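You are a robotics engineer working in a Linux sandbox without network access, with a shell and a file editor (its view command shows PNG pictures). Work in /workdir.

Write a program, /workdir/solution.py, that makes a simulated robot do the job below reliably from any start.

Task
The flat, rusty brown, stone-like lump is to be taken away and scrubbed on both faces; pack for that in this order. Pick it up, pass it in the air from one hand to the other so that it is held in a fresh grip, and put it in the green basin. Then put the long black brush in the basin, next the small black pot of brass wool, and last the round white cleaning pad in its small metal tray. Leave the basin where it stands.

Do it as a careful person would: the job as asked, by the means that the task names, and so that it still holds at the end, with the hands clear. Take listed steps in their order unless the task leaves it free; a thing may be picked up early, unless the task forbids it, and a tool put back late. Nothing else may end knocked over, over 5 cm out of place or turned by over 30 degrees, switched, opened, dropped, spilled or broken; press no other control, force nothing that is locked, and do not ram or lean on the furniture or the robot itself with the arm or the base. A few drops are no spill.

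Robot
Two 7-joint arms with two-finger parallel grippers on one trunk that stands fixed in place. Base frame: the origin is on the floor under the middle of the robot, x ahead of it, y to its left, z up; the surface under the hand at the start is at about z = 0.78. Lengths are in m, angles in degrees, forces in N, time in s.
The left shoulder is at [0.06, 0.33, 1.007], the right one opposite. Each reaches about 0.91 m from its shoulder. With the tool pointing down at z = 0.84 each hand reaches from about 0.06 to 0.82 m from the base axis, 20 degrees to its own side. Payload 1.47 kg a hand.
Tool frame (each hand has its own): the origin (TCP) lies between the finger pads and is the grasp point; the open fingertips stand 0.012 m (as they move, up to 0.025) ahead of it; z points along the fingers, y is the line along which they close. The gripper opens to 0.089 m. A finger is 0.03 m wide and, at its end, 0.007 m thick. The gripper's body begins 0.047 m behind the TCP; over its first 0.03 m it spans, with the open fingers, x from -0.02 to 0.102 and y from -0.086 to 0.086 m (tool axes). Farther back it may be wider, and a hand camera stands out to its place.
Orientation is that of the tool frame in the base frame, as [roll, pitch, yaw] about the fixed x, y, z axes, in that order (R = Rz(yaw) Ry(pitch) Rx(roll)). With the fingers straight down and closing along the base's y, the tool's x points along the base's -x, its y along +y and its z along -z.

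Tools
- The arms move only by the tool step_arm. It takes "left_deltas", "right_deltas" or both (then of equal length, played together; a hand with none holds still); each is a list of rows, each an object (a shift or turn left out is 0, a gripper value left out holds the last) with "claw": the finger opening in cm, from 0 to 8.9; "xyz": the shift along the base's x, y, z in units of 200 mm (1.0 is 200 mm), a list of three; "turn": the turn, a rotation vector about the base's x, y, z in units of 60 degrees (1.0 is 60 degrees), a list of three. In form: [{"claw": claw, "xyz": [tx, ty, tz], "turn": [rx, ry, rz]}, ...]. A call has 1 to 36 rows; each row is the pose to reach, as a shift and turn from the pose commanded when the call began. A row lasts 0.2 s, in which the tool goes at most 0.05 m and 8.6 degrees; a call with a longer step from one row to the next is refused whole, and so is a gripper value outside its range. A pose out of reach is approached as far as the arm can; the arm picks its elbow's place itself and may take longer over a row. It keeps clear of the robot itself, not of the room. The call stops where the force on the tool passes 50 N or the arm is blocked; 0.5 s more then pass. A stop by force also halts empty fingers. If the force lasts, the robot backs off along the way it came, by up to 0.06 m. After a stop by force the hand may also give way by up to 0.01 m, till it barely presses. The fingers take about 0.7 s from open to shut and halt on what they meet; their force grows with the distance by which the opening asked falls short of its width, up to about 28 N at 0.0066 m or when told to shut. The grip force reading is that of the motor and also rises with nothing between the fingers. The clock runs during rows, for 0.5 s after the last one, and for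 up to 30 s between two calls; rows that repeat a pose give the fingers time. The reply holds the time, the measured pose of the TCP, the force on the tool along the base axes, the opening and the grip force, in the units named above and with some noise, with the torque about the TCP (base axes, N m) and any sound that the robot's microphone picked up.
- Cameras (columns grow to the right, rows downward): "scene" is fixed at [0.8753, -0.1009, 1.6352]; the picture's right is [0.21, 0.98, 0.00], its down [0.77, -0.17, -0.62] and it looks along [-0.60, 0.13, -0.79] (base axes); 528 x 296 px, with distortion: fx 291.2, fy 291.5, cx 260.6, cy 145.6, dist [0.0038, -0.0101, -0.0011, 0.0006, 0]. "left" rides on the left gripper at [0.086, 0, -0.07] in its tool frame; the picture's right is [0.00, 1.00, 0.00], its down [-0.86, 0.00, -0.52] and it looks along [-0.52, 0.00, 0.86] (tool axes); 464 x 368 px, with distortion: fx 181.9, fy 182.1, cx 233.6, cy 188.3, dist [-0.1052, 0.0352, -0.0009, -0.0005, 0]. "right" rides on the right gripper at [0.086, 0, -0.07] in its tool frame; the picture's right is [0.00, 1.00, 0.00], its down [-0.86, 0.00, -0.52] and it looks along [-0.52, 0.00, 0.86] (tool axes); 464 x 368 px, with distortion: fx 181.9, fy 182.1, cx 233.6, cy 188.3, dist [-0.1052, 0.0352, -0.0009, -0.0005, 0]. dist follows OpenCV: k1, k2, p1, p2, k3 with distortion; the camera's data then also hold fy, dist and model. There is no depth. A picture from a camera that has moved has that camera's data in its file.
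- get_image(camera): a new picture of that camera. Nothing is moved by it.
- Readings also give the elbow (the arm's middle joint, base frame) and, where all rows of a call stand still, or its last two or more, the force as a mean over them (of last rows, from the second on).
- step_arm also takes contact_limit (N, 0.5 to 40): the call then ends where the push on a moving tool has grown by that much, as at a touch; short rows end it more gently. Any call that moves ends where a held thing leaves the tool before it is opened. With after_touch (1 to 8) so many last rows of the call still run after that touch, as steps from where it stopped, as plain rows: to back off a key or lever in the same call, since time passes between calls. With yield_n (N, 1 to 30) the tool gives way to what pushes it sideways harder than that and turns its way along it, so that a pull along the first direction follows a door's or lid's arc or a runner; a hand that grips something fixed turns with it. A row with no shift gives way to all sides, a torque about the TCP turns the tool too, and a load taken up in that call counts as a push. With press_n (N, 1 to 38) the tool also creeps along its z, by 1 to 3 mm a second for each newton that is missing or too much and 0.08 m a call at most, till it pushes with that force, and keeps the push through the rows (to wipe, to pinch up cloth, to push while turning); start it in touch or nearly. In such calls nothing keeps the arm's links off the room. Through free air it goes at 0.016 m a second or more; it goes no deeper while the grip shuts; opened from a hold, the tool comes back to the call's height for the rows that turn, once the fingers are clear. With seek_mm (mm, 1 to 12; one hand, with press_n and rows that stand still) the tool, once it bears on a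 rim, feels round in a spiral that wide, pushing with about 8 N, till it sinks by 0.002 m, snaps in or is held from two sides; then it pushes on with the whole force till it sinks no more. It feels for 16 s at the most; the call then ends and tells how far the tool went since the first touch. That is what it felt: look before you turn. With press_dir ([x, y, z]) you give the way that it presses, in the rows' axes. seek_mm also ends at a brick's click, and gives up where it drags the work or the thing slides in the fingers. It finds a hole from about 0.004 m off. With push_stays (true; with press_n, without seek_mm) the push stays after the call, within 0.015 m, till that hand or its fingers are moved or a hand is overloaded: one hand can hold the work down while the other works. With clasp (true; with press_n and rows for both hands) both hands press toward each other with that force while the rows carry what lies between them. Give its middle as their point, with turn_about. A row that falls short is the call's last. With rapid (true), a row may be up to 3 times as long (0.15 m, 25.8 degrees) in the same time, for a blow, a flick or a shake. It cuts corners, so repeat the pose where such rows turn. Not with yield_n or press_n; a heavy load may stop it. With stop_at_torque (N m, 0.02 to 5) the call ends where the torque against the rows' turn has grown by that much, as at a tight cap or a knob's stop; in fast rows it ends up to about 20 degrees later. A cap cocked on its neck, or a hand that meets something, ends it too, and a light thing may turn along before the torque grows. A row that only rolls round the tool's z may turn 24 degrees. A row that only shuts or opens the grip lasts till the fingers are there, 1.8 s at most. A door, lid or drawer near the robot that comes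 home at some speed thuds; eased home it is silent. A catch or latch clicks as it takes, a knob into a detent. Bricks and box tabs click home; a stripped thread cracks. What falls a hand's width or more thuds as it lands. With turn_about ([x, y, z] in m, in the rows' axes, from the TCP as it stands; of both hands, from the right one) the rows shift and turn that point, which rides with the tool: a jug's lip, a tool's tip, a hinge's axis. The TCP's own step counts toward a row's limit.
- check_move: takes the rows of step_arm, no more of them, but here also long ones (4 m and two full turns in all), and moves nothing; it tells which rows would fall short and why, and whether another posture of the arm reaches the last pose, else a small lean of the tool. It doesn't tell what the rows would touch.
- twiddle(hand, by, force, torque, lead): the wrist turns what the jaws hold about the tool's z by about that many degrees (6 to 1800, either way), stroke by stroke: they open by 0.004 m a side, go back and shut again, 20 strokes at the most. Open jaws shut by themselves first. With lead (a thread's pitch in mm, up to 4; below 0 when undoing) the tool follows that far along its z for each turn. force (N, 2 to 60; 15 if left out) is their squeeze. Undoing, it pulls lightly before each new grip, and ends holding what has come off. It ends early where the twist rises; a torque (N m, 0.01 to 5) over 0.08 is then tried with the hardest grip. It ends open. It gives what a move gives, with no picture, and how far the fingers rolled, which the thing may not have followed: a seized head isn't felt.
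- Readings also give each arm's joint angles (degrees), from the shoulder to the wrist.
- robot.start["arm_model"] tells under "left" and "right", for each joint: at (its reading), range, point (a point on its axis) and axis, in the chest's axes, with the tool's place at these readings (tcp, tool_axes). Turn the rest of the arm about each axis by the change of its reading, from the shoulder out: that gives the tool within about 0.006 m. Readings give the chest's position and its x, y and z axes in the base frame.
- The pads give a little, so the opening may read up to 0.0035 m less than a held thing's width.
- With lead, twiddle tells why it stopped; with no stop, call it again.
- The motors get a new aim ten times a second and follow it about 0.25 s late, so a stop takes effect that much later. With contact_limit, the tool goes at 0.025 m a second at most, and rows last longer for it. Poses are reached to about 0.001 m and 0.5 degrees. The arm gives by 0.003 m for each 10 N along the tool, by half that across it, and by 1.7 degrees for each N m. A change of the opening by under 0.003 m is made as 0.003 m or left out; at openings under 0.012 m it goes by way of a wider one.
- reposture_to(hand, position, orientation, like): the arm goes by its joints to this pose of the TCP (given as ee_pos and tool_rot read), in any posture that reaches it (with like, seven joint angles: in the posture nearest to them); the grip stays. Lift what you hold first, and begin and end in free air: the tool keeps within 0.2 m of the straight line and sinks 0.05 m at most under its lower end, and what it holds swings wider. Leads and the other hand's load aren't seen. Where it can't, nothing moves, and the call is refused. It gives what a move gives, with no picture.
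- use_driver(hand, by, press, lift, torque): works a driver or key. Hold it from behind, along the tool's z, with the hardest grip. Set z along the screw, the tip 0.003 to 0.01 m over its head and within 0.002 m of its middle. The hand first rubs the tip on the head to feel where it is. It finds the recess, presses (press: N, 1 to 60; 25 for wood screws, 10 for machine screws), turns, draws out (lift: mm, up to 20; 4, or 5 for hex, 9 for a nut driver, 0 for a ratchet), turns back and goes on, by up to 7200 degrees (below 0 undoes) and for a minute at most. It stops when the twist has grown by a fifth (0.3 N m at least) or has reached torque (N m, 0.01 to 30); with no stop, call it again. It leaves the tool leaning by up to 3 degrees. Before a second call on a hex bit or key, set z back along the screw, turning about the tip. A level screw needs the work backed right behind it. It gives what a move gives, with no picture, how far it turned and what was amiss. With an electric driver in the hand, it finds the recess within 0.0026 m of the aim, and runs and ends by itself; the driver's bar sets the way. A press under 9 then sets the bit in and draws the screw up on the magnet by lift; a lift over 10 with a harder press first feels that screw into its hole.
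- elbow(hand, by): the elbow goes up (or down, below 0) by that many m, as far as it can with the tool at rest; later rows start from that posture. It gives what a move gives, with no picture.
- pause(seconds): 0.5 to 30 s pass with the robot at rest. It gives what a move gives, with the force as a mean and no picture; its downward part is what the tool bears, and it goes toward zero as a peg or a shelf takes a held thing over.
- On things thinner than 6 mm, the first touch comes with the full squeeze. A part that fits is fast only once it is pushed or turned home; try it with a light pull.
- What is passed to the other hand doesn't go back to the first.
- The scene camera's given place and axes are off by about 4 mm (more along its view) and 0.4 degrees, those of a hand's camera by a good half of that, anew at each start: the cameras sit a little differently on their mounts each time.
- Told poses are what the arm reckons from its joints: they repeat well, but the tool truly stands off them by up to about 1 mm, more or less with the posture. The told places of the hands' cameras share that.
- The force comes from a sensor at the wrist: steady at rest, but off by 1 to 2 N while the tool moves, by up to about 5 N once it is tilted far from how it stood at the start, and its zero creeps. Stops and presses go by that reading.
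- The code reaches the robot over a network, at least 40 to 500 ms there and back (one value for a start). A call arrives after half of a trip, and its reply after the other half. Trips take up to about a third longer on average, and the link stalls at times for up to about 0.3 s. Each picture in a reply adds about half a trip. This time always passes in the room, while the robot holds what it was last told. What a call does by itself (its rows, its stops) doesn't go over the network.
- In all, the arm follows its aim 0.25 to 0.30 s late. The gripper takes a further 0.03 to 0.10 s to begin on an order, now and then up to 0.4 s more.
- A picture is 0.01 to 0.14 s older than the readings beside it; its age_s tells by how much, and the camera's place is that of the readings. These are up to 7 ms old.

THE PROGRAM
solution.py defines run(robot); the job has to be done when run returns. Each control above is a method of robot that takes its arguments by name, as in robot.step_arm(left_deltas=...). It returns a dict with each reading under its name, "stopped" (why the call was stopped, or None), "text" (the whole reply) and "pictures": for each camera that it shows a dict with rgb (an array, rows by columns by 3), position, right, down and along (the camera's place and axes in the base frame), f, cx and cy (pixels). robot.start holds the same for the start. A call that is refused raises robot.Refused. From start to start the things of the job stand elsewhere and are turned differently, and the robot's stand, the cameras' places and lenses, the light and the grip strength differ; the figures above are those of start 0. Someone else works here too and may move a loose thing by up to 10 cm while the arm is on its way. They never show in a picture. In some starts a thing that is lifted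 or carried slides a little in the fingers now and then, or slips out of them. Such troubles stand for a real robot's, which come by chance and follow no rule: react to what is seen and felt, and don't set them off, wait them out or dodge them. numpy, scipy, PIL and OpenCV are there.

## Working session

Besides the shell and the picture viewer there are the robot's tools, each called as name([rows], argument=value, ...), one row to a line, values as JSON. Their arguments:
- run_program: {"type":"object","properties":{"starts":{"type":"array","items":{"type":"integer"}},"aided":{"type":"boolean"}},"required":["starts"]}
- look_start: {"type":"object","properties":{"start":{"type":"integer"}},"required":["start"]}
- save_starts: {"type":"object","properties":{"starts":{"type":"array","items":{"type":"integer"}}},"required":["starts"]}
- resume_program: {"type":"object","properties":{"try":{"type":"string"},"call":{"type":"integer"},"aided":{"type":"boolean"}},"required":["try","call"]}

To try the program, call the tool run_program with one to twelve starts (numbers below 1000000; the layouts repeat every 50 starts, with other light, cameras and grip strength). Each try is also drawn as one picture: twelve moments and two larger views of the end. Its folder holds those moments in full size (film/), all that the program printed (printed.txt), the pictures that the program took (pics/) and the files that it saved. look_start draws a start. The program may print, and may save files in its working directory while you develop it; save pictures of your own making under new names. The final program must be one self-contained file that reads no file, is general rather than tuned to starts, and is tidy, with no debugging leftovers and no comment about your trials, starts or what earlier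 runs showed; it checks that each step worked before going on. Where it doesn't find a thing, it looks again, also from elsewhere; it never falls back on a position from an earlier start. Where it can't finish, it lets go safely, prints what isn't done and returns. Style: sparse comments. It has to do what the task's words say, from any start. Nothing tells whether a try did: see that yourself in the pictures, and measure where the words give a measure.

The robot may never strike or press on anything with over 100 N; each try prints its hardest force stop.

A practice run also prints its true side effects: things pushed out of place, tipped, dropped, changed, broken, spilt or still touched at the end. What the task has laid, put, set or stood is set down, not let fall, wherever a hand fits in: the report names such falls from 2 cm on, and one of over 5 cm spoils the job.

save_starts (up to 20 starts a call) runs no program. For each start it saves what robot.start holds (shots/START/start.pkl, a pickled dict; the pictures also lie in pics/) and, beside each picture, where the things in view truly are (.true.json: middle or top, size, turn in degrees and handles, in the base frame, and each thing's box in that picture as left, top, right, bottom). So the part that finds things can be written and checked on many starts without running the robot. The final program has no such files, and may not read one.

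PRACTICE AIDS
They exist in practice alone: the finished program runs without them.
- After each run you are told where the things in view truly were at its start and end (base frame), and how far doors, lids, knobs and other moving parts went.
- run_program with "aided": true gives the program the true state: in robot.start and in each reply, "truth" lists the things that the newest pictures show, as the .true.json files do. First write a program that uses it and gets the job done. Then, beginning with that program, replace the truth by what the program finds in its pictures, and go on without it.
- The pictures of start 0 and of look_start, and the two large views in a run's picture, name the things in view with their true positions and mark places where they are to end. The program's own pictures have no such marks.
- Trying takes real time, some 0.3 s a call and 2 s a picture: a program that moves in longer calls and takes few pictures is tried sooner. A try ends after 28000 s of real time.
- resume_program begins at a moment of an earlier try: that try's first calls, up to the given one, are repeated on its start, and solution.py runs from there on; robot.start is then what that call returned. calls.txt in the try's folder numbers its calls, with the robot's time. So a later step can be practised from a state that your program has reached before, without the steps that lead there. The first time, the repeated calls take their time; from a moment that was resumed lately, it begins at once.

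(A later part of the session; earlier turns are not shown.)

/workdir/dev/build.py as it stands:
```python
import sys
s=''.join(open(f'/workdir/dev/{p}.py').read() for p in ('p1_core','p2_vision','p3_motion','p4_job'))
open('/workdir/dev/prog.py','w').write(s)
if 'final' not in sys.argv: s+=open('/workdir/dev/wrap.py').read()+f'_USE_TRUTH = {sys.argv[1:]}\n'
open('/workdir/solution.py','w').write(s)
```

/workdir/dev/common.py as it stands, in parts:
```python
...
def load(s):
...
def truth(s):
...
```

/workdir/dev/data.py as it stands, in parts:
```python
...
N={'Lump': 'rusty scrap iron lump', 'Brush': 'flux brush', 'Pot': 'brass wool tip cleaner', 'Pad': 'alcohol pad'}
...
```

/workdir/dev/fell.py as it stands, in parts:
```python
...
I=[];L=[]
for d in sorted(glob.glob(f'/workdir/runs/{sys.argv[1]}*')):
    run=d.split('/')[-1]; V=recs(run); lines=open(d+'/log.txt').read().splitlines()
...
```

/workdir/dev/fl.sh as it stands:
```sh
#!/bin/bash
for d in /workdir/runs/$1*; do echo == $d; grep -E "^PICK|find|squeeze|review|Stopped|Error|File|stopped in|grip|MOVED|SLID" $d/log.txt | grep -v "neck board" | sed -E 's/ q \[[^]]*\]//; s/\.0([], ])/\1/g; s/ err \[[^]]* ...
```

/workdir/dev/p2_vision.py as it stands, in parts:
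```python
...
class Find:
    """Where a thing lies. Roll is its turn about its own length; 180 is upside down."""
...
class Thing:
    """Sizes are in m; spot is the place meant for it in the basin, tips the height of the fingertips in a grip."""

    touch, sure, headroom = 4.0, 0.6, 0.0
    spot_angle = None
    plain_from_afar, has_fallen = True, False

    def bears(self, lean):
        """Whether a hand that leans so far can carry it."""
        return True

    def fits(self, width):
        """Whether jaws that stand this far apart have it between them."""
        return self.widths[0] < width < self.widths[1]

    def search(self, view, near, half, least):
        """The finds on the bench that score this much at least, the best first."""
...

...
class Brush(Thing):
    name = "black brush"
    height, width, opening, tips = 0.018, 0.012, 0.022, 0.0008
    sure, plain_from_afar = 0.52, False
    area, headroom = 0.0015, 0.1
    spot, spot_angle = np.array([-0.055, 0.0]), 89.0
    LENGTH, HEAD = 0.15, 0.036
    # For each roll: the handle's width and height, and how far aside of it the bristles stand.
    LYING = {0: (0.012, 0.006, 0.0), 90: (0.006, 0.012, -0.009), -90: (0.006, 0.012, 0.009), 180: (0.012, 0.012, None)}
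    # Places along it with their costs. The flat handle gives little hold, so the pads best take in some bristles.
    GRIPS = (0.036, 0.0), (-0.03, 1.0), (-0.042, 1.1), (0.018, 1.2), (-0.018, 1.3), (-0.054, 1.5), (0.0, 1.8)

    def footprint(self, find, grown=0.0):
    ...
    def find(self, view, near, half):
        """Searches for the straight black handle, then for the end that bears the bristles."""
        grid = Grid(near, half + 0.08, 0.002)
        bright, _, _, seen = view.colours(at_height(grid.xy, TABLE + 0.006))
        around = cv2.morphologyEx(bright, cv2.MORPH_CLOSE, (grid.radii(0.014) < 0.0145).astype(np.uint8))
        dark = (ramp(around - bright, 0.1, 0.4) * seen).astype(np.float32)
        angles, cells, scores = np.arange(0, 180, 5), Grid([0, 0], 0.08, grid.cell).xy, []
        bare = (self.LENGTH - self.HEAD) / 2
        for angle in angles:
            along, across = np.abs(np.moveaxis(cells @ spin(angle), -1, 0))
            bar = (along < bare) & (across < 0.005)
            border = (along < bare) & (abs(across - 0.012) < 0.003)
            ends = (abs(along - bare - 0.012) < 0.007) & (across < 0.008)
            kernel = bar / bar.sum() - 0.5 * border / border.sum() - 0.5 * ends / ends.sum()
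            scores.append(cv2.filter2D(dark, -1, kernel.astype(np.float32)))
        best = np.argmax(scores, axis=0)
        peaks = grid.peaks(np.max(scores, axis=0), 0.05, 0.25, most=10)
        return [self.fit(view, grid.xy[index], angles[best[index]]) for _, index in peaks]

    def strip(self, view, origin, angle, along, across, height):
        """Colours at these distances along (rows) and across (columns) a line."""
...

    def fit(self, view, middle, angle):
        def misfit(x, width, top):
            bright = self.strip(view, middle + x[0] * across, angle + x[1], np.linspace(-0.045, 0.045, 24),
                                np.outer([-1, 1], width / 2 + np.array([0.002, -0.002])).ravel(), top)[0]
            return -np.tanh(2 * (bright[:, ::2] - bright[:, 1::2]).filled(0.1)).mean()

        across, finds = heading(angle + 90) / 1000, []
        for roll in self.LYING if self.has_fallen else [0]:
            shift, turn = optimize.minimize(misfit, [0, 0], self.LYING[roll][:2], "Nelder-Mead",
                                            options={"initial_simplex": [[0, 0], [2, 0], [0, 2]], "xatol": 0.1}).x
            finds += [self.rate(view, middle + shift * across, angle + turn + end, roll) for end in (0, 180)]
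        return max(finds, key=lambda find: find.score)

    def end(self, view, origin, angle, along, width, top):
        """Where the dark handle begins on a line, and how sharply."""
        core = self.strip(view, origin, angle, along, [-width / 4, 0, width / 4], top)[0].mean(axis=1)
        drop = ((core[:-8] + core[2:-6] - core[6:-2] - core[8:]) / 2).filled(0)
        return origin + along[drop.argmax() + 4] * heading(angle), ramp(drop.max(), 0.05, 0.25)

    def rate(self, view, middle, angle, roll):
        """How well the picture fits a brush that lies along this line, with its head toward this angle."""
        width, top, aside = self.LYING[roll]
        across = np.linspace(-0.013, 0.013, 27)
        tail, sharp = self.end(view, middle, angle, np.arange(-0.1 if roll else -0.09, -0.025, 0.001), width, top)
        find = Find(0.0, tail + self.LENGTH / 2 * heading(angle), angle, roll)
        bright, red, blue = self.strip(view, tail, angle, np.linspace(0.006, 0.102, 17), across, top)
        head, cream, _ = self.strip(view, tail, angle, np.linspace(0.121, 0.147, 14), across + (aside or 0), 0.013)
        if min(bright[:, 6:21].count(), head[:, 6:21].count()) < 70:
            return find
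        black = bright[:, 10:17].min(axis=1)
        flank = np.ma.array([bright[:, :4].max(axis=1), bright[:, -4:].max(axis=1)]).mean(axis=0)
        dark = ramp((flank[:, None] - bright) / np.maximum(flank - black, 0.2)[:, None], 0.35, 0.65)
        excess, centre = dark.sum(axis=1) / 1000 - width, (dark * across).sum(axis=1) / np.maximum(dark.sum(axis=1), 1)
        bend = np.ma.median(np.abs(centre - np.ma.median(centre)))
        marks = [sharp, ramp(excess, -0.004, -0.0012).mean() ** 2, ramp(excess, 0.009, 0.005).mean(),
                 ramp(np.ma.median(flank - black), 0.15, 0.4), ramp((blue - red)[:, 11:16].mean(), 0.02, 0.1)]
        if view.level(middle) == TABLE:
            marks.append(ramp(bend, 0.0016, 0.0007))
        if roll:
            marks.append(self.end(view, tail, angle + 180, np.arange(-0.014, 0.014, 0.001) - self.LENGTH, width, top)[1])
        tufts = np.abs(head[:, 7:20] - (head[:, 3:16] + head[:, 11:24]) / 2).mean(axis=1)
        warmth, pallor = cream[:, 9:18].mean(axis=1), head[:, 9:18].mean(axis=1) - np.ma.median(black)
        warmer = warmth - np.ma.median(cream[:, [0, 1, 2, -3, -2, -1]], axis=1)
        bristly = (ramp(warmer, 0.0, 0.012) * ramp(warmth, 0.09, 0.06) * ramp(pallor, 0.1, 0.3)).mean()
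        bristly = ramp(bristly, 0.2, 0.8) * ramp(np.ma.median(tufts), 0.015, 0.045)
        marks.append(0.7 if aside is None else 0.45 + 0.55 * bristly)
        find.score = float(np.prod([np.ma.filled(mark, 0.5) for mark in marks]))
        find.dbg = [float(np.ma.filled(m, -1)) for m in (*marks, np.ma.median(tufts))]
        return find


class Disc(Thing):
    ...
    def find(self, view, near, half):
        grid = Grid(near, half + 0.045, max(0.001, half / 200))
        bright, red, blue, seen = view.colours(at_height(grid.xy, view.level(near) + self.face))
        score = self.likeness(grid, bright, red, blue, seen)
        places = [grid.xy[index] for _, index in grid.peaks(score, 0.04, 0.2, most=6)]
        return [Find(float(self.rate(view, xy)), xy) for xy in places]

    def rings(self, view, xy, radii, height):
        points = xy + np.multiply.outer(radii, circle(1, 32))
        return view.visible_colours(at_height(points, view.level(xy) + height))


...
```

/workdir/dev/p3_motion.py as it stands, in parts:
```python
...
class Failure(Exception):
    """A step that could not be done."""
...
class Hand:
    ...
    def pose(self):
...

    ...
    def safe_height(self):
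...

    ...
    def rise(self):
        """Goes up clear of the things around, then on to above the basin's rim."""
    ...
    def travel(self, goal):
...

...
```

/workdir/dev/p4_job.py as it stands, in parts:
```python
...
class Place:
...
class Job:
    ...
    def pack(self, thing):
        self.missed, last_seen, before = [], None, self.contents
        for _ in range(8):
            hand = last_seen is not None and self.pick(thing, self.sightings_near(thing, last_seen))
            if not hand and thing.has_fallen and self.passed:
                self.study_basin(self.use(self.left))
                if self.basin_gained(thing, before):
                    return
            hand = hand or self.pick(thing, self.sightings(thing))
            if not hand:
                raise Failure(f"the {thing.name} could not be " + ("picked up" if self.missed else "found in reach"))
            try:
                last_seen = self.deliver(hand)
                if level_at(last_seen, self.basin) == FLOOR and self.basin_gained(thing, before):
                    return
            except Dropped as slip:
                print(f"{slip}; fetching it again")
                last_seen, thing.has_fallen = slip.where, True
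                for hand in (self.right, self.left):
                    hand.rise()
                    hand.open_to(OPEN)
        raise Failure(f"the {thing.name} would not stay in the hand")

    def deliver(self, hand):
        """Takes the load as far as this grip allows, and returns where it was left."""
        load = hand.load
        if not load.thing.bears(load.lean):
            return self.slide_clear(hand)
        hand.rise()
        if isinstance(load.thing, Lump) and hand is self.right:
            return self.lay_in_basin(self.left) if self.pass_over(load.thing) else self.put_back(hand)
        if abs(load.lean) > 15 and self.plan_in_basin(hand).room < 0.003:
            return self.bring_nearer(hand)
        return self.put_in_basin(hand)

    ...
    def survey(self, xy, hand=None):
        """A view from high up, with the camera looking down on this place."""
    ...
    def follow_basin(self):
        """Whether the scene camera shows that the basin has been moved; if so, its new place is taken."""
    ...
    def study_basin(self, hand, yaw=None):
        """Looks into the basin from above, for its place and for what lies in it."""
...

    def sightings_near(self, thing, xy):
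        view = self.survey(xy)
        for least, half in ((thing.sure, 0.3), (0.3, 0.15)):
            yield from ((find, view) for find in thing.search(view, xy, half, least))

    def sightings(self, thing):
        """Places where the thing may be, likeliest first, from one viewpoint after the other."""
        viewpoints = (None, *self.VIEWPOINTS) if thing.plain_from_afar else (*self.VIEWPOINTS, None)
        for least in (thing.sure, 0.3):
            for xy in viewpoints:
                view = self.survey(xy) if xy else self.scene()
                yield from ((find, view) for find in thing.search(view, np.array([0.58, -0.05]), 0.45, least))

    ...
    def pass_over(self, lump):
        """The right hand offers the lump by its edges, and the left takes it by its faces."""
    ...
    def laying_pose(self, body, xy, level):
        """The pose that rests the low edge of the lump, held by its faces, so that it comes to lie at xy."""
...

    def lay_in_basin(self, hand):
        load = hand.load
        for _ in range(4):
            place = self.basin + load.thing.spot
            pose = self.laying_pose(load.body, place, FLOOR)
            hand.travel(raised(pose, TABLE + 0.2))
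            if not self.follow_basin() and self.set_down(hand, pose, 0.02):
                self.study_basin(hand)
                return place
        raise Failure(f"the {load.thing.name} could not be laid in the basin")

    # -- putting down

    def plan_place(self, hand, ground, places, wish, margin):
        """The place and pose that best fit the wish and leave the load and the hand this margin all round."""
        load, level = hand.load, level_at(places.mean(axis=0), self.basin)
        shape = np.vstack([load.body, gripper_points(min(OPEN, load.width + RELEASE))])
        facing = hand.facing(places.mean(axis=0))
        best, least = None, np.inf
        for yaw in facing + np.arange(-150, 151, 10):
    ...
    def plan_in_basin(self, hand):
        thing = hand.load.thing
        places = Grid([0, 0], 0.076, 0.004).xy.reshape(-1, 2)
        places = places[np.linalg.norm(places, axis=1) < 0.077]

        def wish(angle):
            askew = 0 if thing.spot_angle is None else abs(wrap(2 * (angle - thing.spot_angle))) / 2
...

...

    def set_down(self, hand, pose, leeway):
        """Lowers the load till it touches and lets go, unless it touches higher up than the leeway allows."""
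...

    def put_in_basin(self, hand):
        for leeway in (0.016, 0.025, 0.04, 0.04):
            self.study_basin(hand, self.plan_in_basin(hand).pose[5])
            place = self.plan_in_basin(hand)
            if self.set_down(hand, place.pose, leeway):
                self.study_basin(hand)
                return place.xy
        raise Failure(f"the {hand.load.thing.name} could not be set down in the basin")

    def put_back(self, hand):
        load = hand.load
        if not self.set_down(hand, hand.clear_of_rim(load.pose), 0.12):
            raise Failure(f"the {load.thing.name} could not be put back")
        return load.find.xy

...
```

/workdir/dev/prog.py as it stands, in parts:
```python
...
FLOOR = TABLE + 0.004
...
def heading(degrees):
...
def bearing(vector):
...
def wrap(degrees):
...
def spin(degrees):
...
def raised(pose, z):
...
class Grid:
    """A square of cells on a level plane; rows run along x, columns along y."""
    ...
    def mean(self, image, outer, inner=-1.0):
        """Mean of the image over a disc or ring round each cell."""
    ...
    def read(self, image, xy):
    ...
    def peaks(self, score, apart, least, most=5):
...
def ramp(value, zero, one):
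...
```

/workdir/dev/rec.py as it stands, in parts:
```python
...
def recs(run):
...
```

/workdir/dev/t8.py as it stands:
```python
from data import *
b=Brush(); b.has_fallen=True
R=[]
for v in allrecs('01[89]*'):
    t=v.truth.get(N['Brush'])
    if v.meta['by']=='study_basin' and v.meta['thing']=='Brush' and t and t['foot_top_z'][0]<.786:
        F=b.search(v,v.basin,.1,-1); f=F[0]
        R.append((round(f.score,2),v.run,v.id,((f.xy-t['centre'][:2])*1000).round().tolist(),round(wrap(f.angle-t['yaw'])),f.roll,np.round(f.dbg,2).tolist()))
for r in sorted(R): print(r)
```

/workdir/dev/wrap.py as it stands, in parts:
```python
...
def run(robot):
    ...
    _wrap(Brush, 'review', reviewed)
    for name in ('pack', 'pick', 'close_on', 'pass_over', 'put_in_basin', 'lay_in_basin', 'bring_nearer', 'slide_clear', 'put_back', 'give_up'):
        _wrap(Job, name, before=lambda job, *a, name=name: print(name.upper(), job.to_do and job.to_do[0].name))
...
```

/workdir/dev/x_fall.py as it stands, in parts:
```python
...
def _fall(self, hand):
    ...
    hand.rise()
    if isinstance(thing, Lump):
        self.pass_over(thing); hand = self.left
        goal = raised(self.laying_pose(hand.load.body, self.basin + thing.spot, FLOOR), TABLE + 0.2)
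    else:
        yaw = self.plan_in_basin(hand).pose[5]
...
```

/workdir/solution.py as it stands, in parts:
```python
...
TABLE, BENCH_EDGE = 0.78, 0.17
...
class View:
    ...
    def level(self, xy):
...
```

View /workdir/view/a.png

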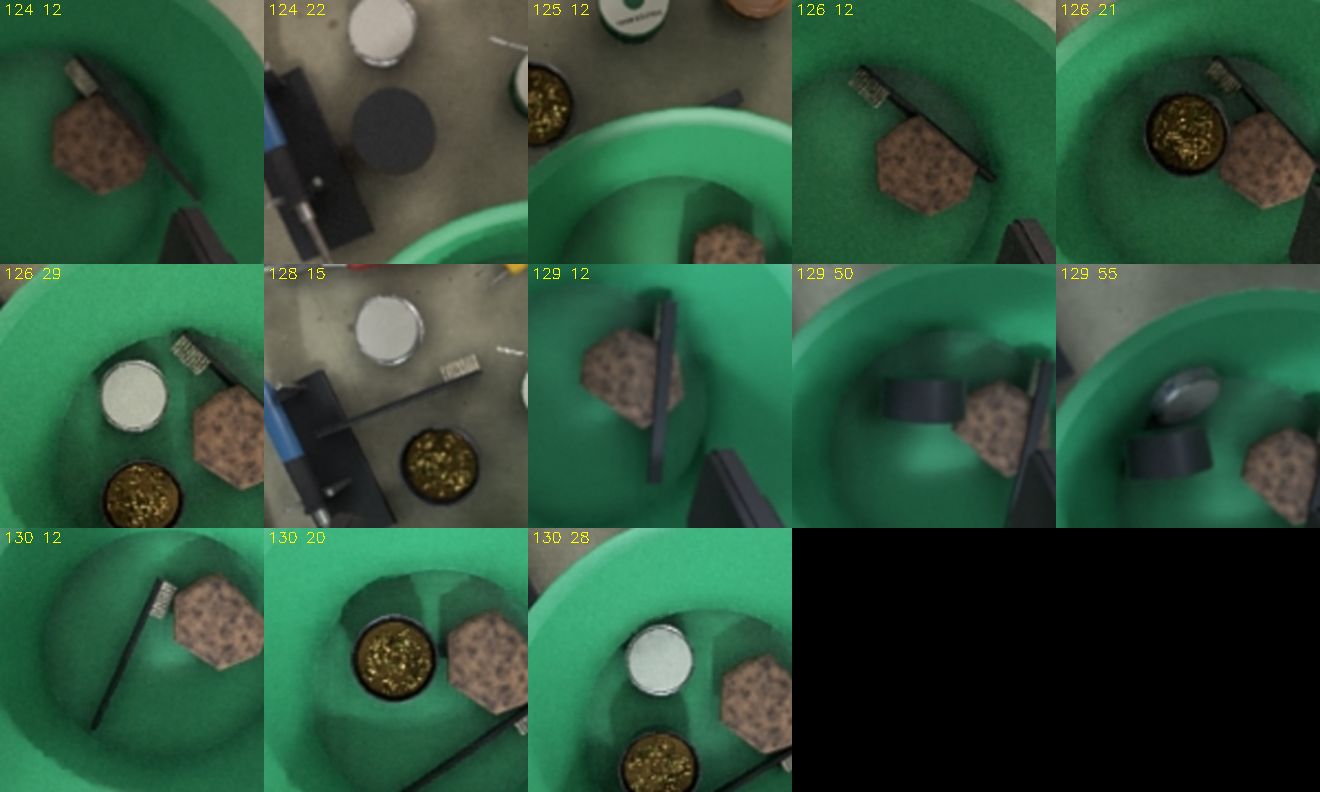

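```bash
cd /workdir/dev && awk '/^FALL clean/{p=1} p' ../runs/025_start130/log.txt | sed -E 's/ q \[[^]]*\]//; s/\.0([], ])/\1/g; s/ err \[[^]]*\] [0-9.]+//' | grep -v "^  pic" | cut -c1-150 | head -32; cat ../runs/019_start105/log.txt | awk '/slipped/{p=1} p' | grep -E "^[A-Za-z]|find|squeeze" | cut -c1-130 | head; ls ../runs/019_start105
```

```text
FALL cleaning pad 0.71 [0.488, 0.088, 0.996, -0, 0, -133.5] r 0.099
FELL {'name': 'alcohol pad', 'centre': [0.467, 0.085, 0.791], 'size': [0.056, 0.055, 0.014], 'yaw': -5, 'tilt': 0, 'foot_top_z': [0.784, 0.797]}
forced; fetching it again
PICK cleaning pad
  [140 332s] l [0.442, 0.114, 1.023] [19, -11, -29]  w 0.0888 F [-0.4, 0, -0.2]  
  find cleaning pad pic 28 score 1.00 [0.467, 0.086] ang 0 roll 0 ERR [0.5, 1.2] yaw 5 tilt 0
  grip ('left', [0.467, 0.086, 0.81], [15, 0, 0], 'cost 0.93')
  [142 335s] l [0.441, 0.086, 0.935] [15, 0, 0]  w 0.0888 F [-0.1, -0.1, 0.1]  
  find cleaning pad pic 29 score 1.00 [0.467, 0.085] ang 0 roll 0 ERR [0.5, 0.2] yaw 5 tilt 0
  grip ('left', [0.467, 0.085, 0.81], [15, 0, -0], 'cost 0.93')
CLOSE_ON cleaning pad
  [145 339s] l [0.441, 0.085, 0.935] [15, 0, -0]  w 0.07 F [-0.2, -0.3, -0.2]  
  [146 344s] l [0.467, 0.085, 0.85] [15, 0, -0] T w 0.07 F [0, -0.1, -0.2] IN [-15, 1, 57] tilt 0 yaw -5 
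  find cleaning pad pic 30 score 1.00 [0.467, 0.085] ang 0 roll 0 ERR [0.5, 0.2] yaw 5 tilt 0
  [148 346s] l [0.467, 0.085, 0.84] [15, 0, -0]  w 0.07 F [-0.3, -0.1, -0.1] IN [-13, 0, 47] tilt 0 yaw -4 
  [149 349s] l [0.467, 0.085, 0.81] [15, 0, -0] T w 0.07 F [-0.4, -0.1, -0.1] IN [-4, 0, 18] tilt 0 yaw -5 
  squeeze left 0.0552 26.8 [0, 0, -0.1]
  [152 354s] l [0.466, 0.084, 0.935] [15, 0, 0]  w 0.0552 F [-0.3, -0.2, -0.6] IN [-4, 0, 18] tilt 0 yaw -5 
PUT_IN_BASIN cleaning pad
  place [0.453, 0.094, 0.809] [15, 1, 3] rel [0.064, 0.012] room 0.009
  [153 358s] l [0.37, 0.081, 1.02] [15, 1, 3]  w 0.0552 F [-0.3, 0.2, -0.5] IN [-5, 1, 19] tilt 0 yaw -5 
  basin [0.392, 0.08] [2, 0] taken cm2 95.60000000000001
  place [0.455, 0.092, 0.809] [15, 1, 3] rel [0.064, 0.012] room 0.009
  [155 362s] l [0.455, 0.092, 0.935] [15, 1, 3]  w 0.0552 F [-0.3, 0.1, -0.4] IN [-4, 0, 18] tilt 0 yaw -5 
  [156 366s] l [0.455, 0.092, 0.854] [15, 1, 3] T w 0.0552 F [-0.6, 0, -0.5] IN [-4, 0, 18] tilt 0 yaw -5 
  [157 370s] l [0.455, 0.092, 0.797] [15, 1, 3] T w 0.0552 F [-0.5, -0.1, 0.7] IN [-5, 1, 18] tilt 0 yaw -5 stopped in row 13 (left hand): the force o
  [159 374s] l [0.455, 0.092, 0.935] [15, 1, 3]  w 0.0628 F [-0.4, -0.1, -0.2]  
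  [160 377s] l [0.376, 0.092, 1.02] [0, 0, -37]  w 0.0628 F [-0.3, 0.1, -0.2]  
  basin [0.392, 0.08] [2, 0] taken cm2 123.52
  gained True 26.8
  [162 381s] l [0.32, 0.47, 1.1] [0, 0, 28]  w 0.0628 F [-0.4, -0.2, -0.1]  
All four things are in the basin.
the black brush slipped from the left hand; fetching it again
PICK black brush
  find black brush pic 13 score 0.89 [0.309, 0.131] ang 158 flip False ERR [-0.8, -0.2] yaw -0.4 tilt 0
  find black brush pic 14 score 0.74 [0.31, 0.13] ang 159 flip False ERR [0.3, -1.0] yaw 0.8 tilt 0
CLOSE_ON black brush
  find black brush pic 15 score 0.86 [0.311, 0.13] ang 159 flip False ERR [1.1, -0.6] yaw 0.9 tilt 0
  squeeze left 0.012 28.4 [0.0, 0.2, -0.1] True
PUT_IN_BASIN black brush
PACK pot of brass wool
PICK pot of brass wool
calls.txt
film
film.png
log.txt
pics
printed.txt
rec.pkl
solution.py
```

```bash
cd /workdir/dev && python - <<'E'
s=open('p2_vision.py').read()
s=s.replace('''    plain_from_afar, has_fallen = True, False
''','''    plain_from_afar, fell_at = True, None
''')
s=s.replace('''    def fits(self, width):
        """Whether jaws''','''    def may_have_tumbled(self, xy):
        return self.fell_at is not None and np.linalg.norm(xy - self.fell_at) < 0.22

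    def fits(self, width):
        """Whether jaws''')
s=s.replace("area, headroom = 0.0015, 0.1","area, headroom = 0.0015, 0.06")
old=s[s.index("        across, finds = heading(angle + 90) / 1000, []"):s.index("        bright, red, blue = self.strip(view, tail, angle, np.linspace(0.006")]
new='''        across, finds = heading(angle + 90) / 1000, []
        for roll in self.LYING if self.may_have_tumbled(middle) else [0]:
            shift, turn = optimize.minimize(misfit, [0, 0], self.LYING[roll][:2], "Nelder-Mead",
                                            options={"initial_simplex": [[0, 0], [2, 0], [0, 2]], "xatol": 0.1}).x
            finds += [self.rate(view, middle + shift * across, angle + turn + end, roll) for end in (0, 180)]
        return max(finds, key=lambda find: find.score)

    def end(self, view, middle, angle, roll):
        """Where the dark handle begins on a line, and how sharply."""
        width, top, _ = self.LYING[roll]
        along = np.arange(-0.11 if roll else -0.09, -0.025, 0.001)
        core = self.strip(view, middle, angle, along, [-width / 4, 0, width / 4], top)[0].mean(axis=1)
        drop = ((core[:-8] + core[2:-6] - core[6:-2] - core[8:]) / 2).filled(0)
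        return middle + along[drop.argmax() + 4] * heading(angle), ramp(drop.max(), 0.05, 0.25)

    def tail(self, view, middle, angle, roll):
        """Where the tail end is, and how surely. On its side the brush may be told by its head end alone."""
        tail, sharp = self.end(view, middle, angle, roll)
        if not roll:
            return tail, sharp
        head, sharp_head = self.end(view, middle, angle + 180, roll)
        whole = min(sharp, sharp_head) * ramp(abs(np.linalg.norm(head - tail) - self.LENGTH), 0.02, 0.01)
        if roll == 180 or whole > 0.7:
            return tail, whole
        return head - self.LENGTH * heading(angle), 0.7 * sharp_head

    def rate(self, view, middle, angle, roll):
        """How well the picture fits a brush that lies along this line, with its head toward this angle."""
        width, top, aside = self.LYING[roll]
        across = np.linspace(-0.013, 0.013, 27)
        tail, sharp = self.tail(view, middle, angle, roll)
        find = Find(0.0, tail + self.LENGTH / 2 * heading(angle), angle, roll)
'''
s=s.replace(old,new)
old=s[s.index("        if roll:\n            marks.append(self.end("):s.index("        tufts = ")]
s=s.replace(old,'')
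old=s[s.index("        return [Find(float(self.rate(view, xy)), xy) for xy in places]"):s.index("    def rings(")]
new='''        finds = [Find(float(self.rate(view, xy)), xy) for xy in places]
        if self.fell_at is not None:
            finds += [find for find in self.overturned(grid, red, blue, seen) if self.may_have_tumbled(find.xy)]
        return finds

    def overturned(self, grid, red, blue, seen):
        """Upside down, it is a colourless disc."""
        grey = ramp(blue - red, 0.04, 0.09) * ramp(blue - red, 0.4, 0.3) * seen
        edge = grid.mean(grey, self.radius - 0.001, self.radius - 0.005)
        edge -= grid.mean(grey, self.radius + 0.007, self.radius + 0.003)
        score = edge * grid.mean(grey, self.radius - 0.005) ** 2
        return [Find(0.9 * share, grid.xy[index], roll=180) for share, index in grid.peaks(score, 0.04, 0.3)]

'''
s=s.replace(old,new)
open('p2_vision.py','w').write(s)

s=open('p4_job.py').read()
s=s.replace("if not hand and thing.has_fallen and self.passed:","if not hand and thing.fell_at is not None and self.passed:")
s=s.replace("last_seen, thing.has_fallen = slip.where, True","last_seen = thing.fell_at = slip.where")
old=s[s.index("    def sightings_near(self"):s.index("    def sightings(self")]
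new='''    def sightings_near(self, thing, xy):
        """Likely places round this one, seen from above it and then from beyond the basin's rim."""
        for viewpoint in (xy, self.basin + 0.29 * heading(bearing(xy - self.basin))):
            view = self.survey(viewpoint)
            for least, half in ((thing.sure, 0.3), (0.3, 0.15)):
                yield from ((find, view) for find in thing.search(view, xy, half, least))

'''
s=s.replace(old,new)
old=s[s.index("    def lay_in_basin(self"):s.index("    # -- putting down")]
s=s.replace(old,'')
old=s[s.index("    def put_in_basin(self"):s.index("    def put_back(self")]
new='''    def put_in_basin(self, hand):
        """Carries the load low and straight to its place; looks into the basin again if it finds no rest there."""
        for leeway in (0.018, 0.025, 0.04, 0.04):
            place = self.plan_in_basin(hand)
            hand.travel(raised(place.pose, hand.safe_height()))
            if not self.follow_basin() and self.set_down(hand, place.pose, leeway):
                self.study_basin(hand)
                return place.xy
            if not hand.load.by_faces:
                self.study_basin(hand, place.pose[5])
        raise Failure(f"the {hand.load.thing.name} could not be set down in the basin")

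'''
s=s.replace(old,new)
s=s.replace('''        thing = hand.load.thing
        places = Grid([0, 0], 0.076, 0.004)''','''        thing = hand.load.thing
        if hand.load.by_faces:
            return Place(self.basin + thing.spot, self.laying_pose(hand.load.body, self.basin + thing.spot, FLOOR), 1)
        places = Grid([0, 0], 0.076, 0.004)''')
s=s.replace("return self.lay_in_basin(self.left) if","return self.put_in_basin(self.left) if")
open('p4_job.py','w').write(s)
for f in ('t5.py','t8.py'):
    t=open(f).read().replace("b.has_fallen=True","b.may_have_tumbled=lambda xy: True"); open(f,'w').write(t)
s=open('wrap.py').read().replace("'lay_in_basin', ","")
open('wrap.py','w').write(s)
s=open('x_fall.py').read().replace("thing.has_fallen","thing.fell_at is not None")
old=s[s.index("    if isinstance(thing, Lump):"):s.index("    share =")]
s=s.replace(old,'''    if isinstance(thing, Lump):
        self.pass_over(thing); hand = self.left; hand.rise()
    goal = raised(self.plan_in_basin(hand).pose, hand.safe_height())
''')
open('x_fall.py','w').write(s)
E
python build.py; grep -n "safe_height\|headroom" p3_motion.py p4_job.py | cut -c1-140; cat > t9.py <<'E'
from data import *
import sys
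for d in sorted(glob.glob(f'/workdir/runs/{sys.argv[1]}*')):
    run=d.split('/')[-1]; V=recs(run); lines=open(d+'/log.txt').read().splitlines()
    for k,l in enumerate(lines):
        if l.startswith('FELL'):
            i=next(int(m.split()[1]) for m in lines[k:] if m.startswith('  pic'))
            v=V[i]; t=eval(l[5:]); c=np.array(t['centre'][:2]); th=getattr(prog,v.meta['thing'])()
            th.fell_at=np.array(eval(lines[k-1][lines[k-1].index('['):lines[k-1].index(']')+1])[:2])
            F=th.search(v,th.fell_at,.3,.2)
            print(run[-3:],i,v.meta['thing'],t['yaw'],t['tilt'],[(round(f.score,2),((f.xy-c)*1000).round().astype(int).tolist(),round(wrap(f.angle-t['yaw'])),f.roll) for f in F[:3]], np.round(getattr(F[0],'dbg',0),2).tolist() if F else '')
E
python t9.py 025; python t5.py | awk '/^[0-9]/{printf "\n%s ",$0; n=0; next} n++<1{printf "%s",$0}' | cut -c1-130
```

```text
p3_motion.py:127:    def safe_height(self):
p3_motion.py:128:        return SAFE_HEIGHT + (self.load.thing.headroom if self.load else 0)
p3_motion.py:143:            if clear is not start or not self.reaches(raised(start, self.safe_height())):
p3_motion.py:145:        if self.pose[2] < self.safe_height() - 0.005:
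p3_motion.py:146:            self.go(self.within_reach(raised(self.pose, self.safe_height())))
p4_job.py:142:        height = max(TABLE + 0.24, hand.safe_height())
p4_job.py:403:        hand.travel(raised(way[0], hand.safe_height()))
p4_job.py:415:            hand.travel(raised(place.pose, hand.safe_height()))
124 12 Brush 9.0 96 [(0.61, [230, 208], -6, 0), (0.25, [214, 278], -10, 0)] [1.0, 0.94, 1.0, 1.0, 1.0, 0.65, 1.0, 0.23]
124 22 Pot 135.0 180 [(0.86, [2, 1], -135, 180), (0.41, [-34, 78], -135, 180), (0.37, [-9, -122], -135, 180)] 0
125 12 Brush 79.0 174 [] 
126 12 Brush 20.0 60 [(0.72, [191, 263], -20, 0), (0.39, [218, 193], -18, 0), (0.31, [5, -6], -177, 90)] [1.0, 1.0, 0.98, 1.0, 1.0, 1.0, 0.74, 0.04]
126 21 Pot 178.0 23 [(0.86, [1, 0], -178, 0.0), (0.36, [144, 98], -178, 180), (0.33, [169, -104], -178, 180)] 0
126 29 Pad 14.0 0 [(1.0, [1, -1], -14, 0.0), (0.89, [2, -1], -14, 180), (0.47, [157, -124], -14, 180)] 0
128 15 Brush -93.0 90 [(0.25, [-1, -288], 106, 90)] [0.7, 0.61, 1.0, 1.0, 0.97, 1.0, 0.6, 0.1]
129 12 Brush -37.0 176 [(0.53, [6, -10], 178, 0), (0.39, [214, 256], -144, 0), (0.36, [262, 186], 38, 0)] [1.0, 0.88, 0.97, 1.0, 1.0, 0.63, 0.07]
129 50 Pot 51.0 86 [(0.38, [132, 98], -51, 180), (0.29, [157, -102], -51, 180), (0.27, [172, 98], -51, 180)] 0
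129 55 Pad 160.0 60 [(0.43, [-30, 31], -160, 180), (0.35, [114, -101], -160, 180), (0.33, [-5, -1], -160, 180)] 0
130 12 Brush -55.0 90 [(1.0, [8, 3], 0, 90), (1.0, [9, 2], 0, 90), (0.5, [202, 172], 55, 0)] [1.0, 1.0, 1.0, 1.0, 1.0, 1.0, 0.21]
130 20 Pot -42.0 0 [(0.99, [2, 3], 42, 0.0), (0.41, [163, 82], 42, 180)] 0
130 28 Pad -5.0 0 [(1.0, [1, 0], 5, 0.0), (0.89, [1, 0], 5, 180), (0.36, [140, -110], 5, 180)] 0

207 21 look_closely -134.0 90 5     0.99 [-4.  5.] 226 -90 [1.0, 1.0, 0.99, 1.0, 1.0, 1.0, 0.23]
207 22 survey -134.0 90 6     0.03 [150.  72.] 179 -90 [0.7, 0.18, 1.0, 1.0, 0.47, 1.0, 0.46, 0.02]
207 24 look_closely -134.0 90 4     0.96 [-3.  4.] 227 -90 [1.0, 1.0, 0.96, 1.0, 1.0, 1.0, 0.25]
207 29 look_closely -134.0 90 5     0.62 [-3.  3.] 48 90 [0.7, 0.91, 0.97, 1.0, 1.0, 1.0, 0.13]
207 30 look_closely -134.0 90 5     1.00 [-3.  5.] 227 -90 [1.0, 1.0, 1.0, 1.0, 1.0, 1.0, 0.26]
207 37 look_closely -134.0 90 5     0.80 [-4.  3.] 227 -90 [0.82, 0.99, 0.98, 1.0, 1.0, 1.0, 0.24]
207 17 look_closely 130.0 174 10     0.79 [-4. -1.] 310 90 [1.0, 1.0, 0.79, 1.0, 1.0, 1.0, 1.0, 0.06]
207 18 close_on 130.0 174 8     0.93 [-2. -3.] 130 -90 [1.0, 1.0, 0.93, 1.0, 1.0, 1.0, 1.0, 0.24]
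207 39 look_closely -134.0 90 10     0.70 [52. -4.] 356 -90 [0.88, 1.0, 1.0, 1.0, 1.0, 1.0, 0.79, 0.09]
207 40 close_on -134.0 90 10     0.71 [48. -3.] 357 -90 [0.9, 1.0, 1.0, 1.0, 1.0, 1.0, 0.79, 0.13]
201 9 survey 135.0 97 10     0.71 [4. 4.] 132 -90 [1.0, 1.0, 0.92, 1.0, 0.77, 1.0, 1.0, 0.09]
201 27 survey 135.0 97 8     0.39 [ -8. -10.] 300 0 [1.0, 1.0, 1.0, 1.0, 0.87, 1.0, 0.45, 0.18]
201 29 look_closely 135.0 97 10     0.92 [5. 7.] 137 -90 [1.0, 1.0, 0.92, 1.0, 1.0, 1.0, 1.0, 0.08]
201 30 close_on 135.0 97 7     0.17 [8. 1.] 316 180 [1.0, 0.3, 1.0, 1.0, 1.0, 0.82, 0.7, 0.14]
201 33 look_closely 135.0 97 10     0.73 [54. -3.] 356 -90 [0.89, 1.0, 1.0, 1.0, 1.0, 1.0, 0.82, 0.12]
201 34 close_on 135.0 97 10     0.13 [42. -4.] 359 -90 [0.7, 1.0, 1.0, 1.0, 1.0, 0.34, 0.53, 0.12]
201 12 survey 135.0 97 10     0.61 [ 0. -0.] 181 180 [1.0, 0.91, 0.96, 1.0, 1.0, 1.0, 0.7, 0.13]
```

```bash
cd /workdir/dev && cat > t6.py <<'E'
from data import *
import sys
b=Brush(); b.may_have_tumbled=lambda xy: True
rate=Brush.rate
def r2(self,view,middle,angle,roll):
    f=rate(self,view,middle,angle,roll)
    if np.linalg.norm(middle-near)<.035 and abs(wrap(angle-t['yaw']))<30: print('    %.2f'%f.score,((middle-near)@spin(t['yaw'])*1000).round(),((f.xy-near)@spin(t['yaw'])*1000).round(),round(wrap(f.angle-t['yaw'])),f.roll,np.round(getattr(f,'dbg',0),2).tolist())
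    return f
Brush.rate=r2
for run,ids in (('025_start128',[15]),('025_start124',[12]),('025_start126',[12]),('025_start129',[12])):
    V=recs(run)
    for i in ids:
        v=V[i]; t=v.truth.get(N['Brush']) or v.meta['known'][N['Brush']]
        near=np.array(t['centre'][:2]); print(run,i,t['tilt'])
        b.find(v,near,.2)
E
python t6.py
```

```text
025_start128 15 90
    0.00 [18. -8.] [58. -8.] 0 0 [0.0, 0.1, 1.0, 1.0, 0.62, 0.0, 0.48, 0.13]
    0.31 [18. -4.] [ 0. -4.] 0 90 [0.7, 0.98, 1.0, 1.0, 1.0, 1.0, 0.45, 0.02]
    0.68 [18. -4.] [ 0. -4.] 0 -90 [0.7, 0.98, 1.0, 1.0, 1.0, 1.0, 1.0, 0.15]
    0.00 [18. -8.] [-10.  -8.] 0 180 [0.0, 0.0, 1.0, 1.0, 1.0, 1.0, 0.7, 0.13]
025_start124 12 96
    0.12 [27. -8.] [44. -9.] -4 0 [0.74, 0.43, 0.98, 0.83, 1.0, 0.45, 0.01]
    0.10 [27. -5.] [ 1. -4.] -1 90 [0.7, 1.0, 0.81, 0.39, 1.0, 0.45, 0.05]
    0.22 [27. -5.] [ 1. -4.] -1 -90 [0.7, 1.0, 0.81, 0.39, 1.0, 1.0, 0.15]
    0.00 [27. -7.] [47. -8.] -4 180 [0.0, 0.54, 0.97, 0.98, 1.0, 0.7, 0.01]
025_start126 12 60
    0.02 [-18. -11.] [13. -8.] 6 0 [0.86, 0.02, 1.0, 1.0, 1.0, 1.0, 0.14]
    0.28 [-18.  -8.] [-31.  -9.] 3 90 [0.7, 0.62, 0.88, 1.0, 1.0, 0.72, 0.07]
    0.17 [-18.  -8.] [-31.  -9.] 3 -90 [0.7, 0.62, 0.88, 1.0, 1.0, 0.45, 0.15]
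    0.01 [-18. -12.] [15. -9.] 4 180 [0.52, 0.03, 1.0, 1.0, 1.0, 0.7, 0.15]
    0.00 [33. -6.] [37. -6.] 1 0 [0.29, 0.0, 1.0, 1.0, 0.11, 0.48, 0.02]
    0.49 [33. -9.] [ 2. -9.] 0 90 [1.0, 0.71, 0.94, 1.0, 1.0, 0.73, 0.08]
    0.67 [33. -9.] [ 2. -9.] 0 -90 [1.0, 0.71, 0.94, 1.0, 1.0, 1.0, 0.11]
    0.00 [33. -5.] [ 3. -6.] 1 180 [1.0, 0.02, 1.0, 1.0, 0.02, 0.7, 0.2]
025_start129 12 176
    0.00 [21. -5.] [54. -6.] -2 0 [0.0, 0.98, 0.98, 0.96, 1.0, 0.45, 0.0]
    0.04 [21. -8.] [-3. -7.] -1 90 [1.0, 1.0, 0.51, 0.17, 1.0, 0.45, 0.05]
    0.04 [21. -8.] [-3. -7.] -1 -90 [1.0, 1.0, 0.51, 0.17, 1.0, 0.45, 0.13]
    0.39 [21. -3.] [-3. -2.] -2 180 [0.7, 0.8, 1.0, 1.0, 1.0, 0.7, 0.09]
    0.40 [-29.  -3.] [-5. -4.] -1 0 [1.0, 0.89, 1.0, 1.0, 1.0, 0.45, 0.08]
    0.04 [-29.  -6.] [-3. -7.] -2 90 [1.0, 1.0, 0.5, 0.18, 1.0, 0.45, 0.05]
    0.04 [-29.  -6.] [-3. -7.] -2 -90 [1.0, 1.0, 0.5, 0.18, 1.0, 0.45, 0.13]
    0.50 [-29.  -1.] [-3. -2.] -1 180 [0.82, 0.87, 1.0, 1.0, 1.0, 0.7, 0.1]
```

```bash
cd /workdir/dev && python - <<'E'
s=open('p2_vision.py').read()
s=s.replace("peaks = grid.peaks(np.max(scores, axis=0), 0.05, 0.25, most=10)","peaks = grid.peaks(np.max(scores, axis=0), 0.04, 0.25, most=16)")
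s=s.replace('''        if view.level(middle) == TABLE:
            marks.append(ramp(bend, 0.0016, 0.0007))
''','')
s=s.replace('''        find.score = float(np.prod([np.ma.filled(mark, 0.5) for mark in marks]))
''','''        score = np.prod([np.ma.filled(mark, 0.5) for mark in marks])
        # On the bench it has to be told from cables; in the basin nothing is like it.
        straight = np.ma.filled(ramp(bend, 0.0016, 0.0007), 0.5)
        find.score = float(score * straight if view.level(middle) == TABLE else score ** 0.4)
''')
open('p2_vision.py','w').write(s)
s=open('p4_job.py').read()
s=s.replace("for least, half in ((thing.sure, 0.3), (0.3, 0.15)):","for least, half in ((thing.sure, 0.2), (0.3, 0.12)):")
open('p4_job.py','w').write(s)
E
python build.py; sed -i 's/th.fell_at,.3,.2/th.fell_at,.2,.2/' t9.py; python t9.py 025 | grep Brush | cut -c1-150; python t3.py Brush '02[45]*' | cut -c1-220; python build.py && cat x_fall.py >> ../solution.py && echo "_FALL = ['Lump', 'Brush', 'Pot', 'Pad']" >> ../solution.py
```

```text
124 12 Brush 9.0 96 [(0.61, [230, 208], -6, 0), (0.53, [2, -4], -1, -90), (0.25, [214, 278], -10, 0)] [1.0, 0.94, 1.0, 1.0, 1.0, 1.0, 0.23]
125 12 Brush 79.0 174 [] 
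126 12 Brush 20.0 60 [(0.83, [6, -7], 0, -90), (0.72, [191, 263], -20, 0), (0.63, [5, -6], -177, 90)] [1.0, 0.66, 0.96, 1.0, 1.0, 1.0, 0.11]
128 15 Brush -93.0 90 [(0.68, [-4, 0], 0, -90), (0.25, [-1, -288], 106, 90)] [0.7, 0.97, 1.0, 1.0, 1.0, 1.0, 0.16]
129 12 Brush -37.0 176 [(0.78, [6, -10], 178, 0), (0.73, [6, -8], 178, 180), (0.54, [287, 159], -148, 0)] [1.0, 0.88, 0.97, 1.0, 1.0, 0.63, 0.07]
130 12 Brush -55.0 90 [(1.0, [8, 3], 0, 90), (1.0, [9, 2], 0, 90), (0.5, [202, 172], 55, 0)] [1.0, 1.0, 1.0, 1.0, 1.0, 1.0, 0.21]
survey 28 t 1.02 [[0.0, 0.01, 1.0, 1.0, 1.0], [-31.86, -0.84, 0.75, 1.91, 2.75], [-12.7, -7.41, -1.64, -0.03, 5.08], [-176.01, -0.44, 0.28, 179.01, 179.88]]
look_closely 34 t 0.39 [[0.0, 0.02, 0.94, 1.0, 1.0], [-38.71, -20.69, -0.12, 10.68, 22.73], [-9.91, -6.35, -0.52, 5.15, 17.27], [-179.69, -178.64, -0.21, 4.31, 179.88]]
close_on 20 t 0.22 [[0.49, 0.5, 0.96, 1.0, 1.0], [-2.1, -2.1, -1.1, 0.12, 2.98], [-2.17, -1.49, -0.38, 0.75, 8.85], [-0.99, -0.75, 0.12, 0.45, 178.75]]
study_basin 72 t 0.23 [[0.26, 0.46, 1.0, 1.0, 1.0], [-13.17, -1.07, 0.17, 1.89, 25.69], [-15.2, -3.51, -2.46, 1.06, 12.51], [-179.67, -0.46, 0.22, 0.69, 176.79]]
sightings 4 t 1.00 [[0.01, 0.01, 0.22, 0.44, 0.45], [-35.55, -35.55, -16.97, 1.73, 1.78], [-9.52, -9.5, -4.3, 0.88, 0.88], [-177.87, -177.77, -86.93, 3.67, 3.67]]
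weak 90
   (0, '024_start105', 12, 'survey')
   (0, '025_start124', 12, 'survey')
   (0, '025_start124', 13, 'look_closely')
   (0, '025_start124', 14, 'look_closely')
   (0, '025_start124', 15, 'look_closely')
   (0, '025_start124', 16, 'look_closely')
   (0, '025_start124', 17, 'look_closely')
   (0, '025_start125', 12, 'survey')
   (0, '025_start125', 14, 'survey')
   (0, '025_start125', 15, 'look_closely')
   (0, '025_start125', 17, 'survey')
   (0, '025_start125', 18, 'look_closely')
   (0, '025_start125', 19, 'look_closely')
   (0, '025_start125', 20, 'survey')
FPTraceback (most recent call last):
  File "/workdir/dev/t3.py", line 35, in <module>
    print('FP'); [print('  ',m) for m in sorted([m for m in FP if m[3] not in('start','sightings') and m[4][0]>.18],reverse=True)[:8]]
                                         ~~~~~~^^^^^^^^^^^^^^^^^^^^^^^^^^^^^^^^^^^^^^^^^^^^^^^^^^^^^^^^^^^^^^^^^^^^^^^^^^^^^^^^^^
TypeError: '<' not supported between instances of 'int' and 'list'
```

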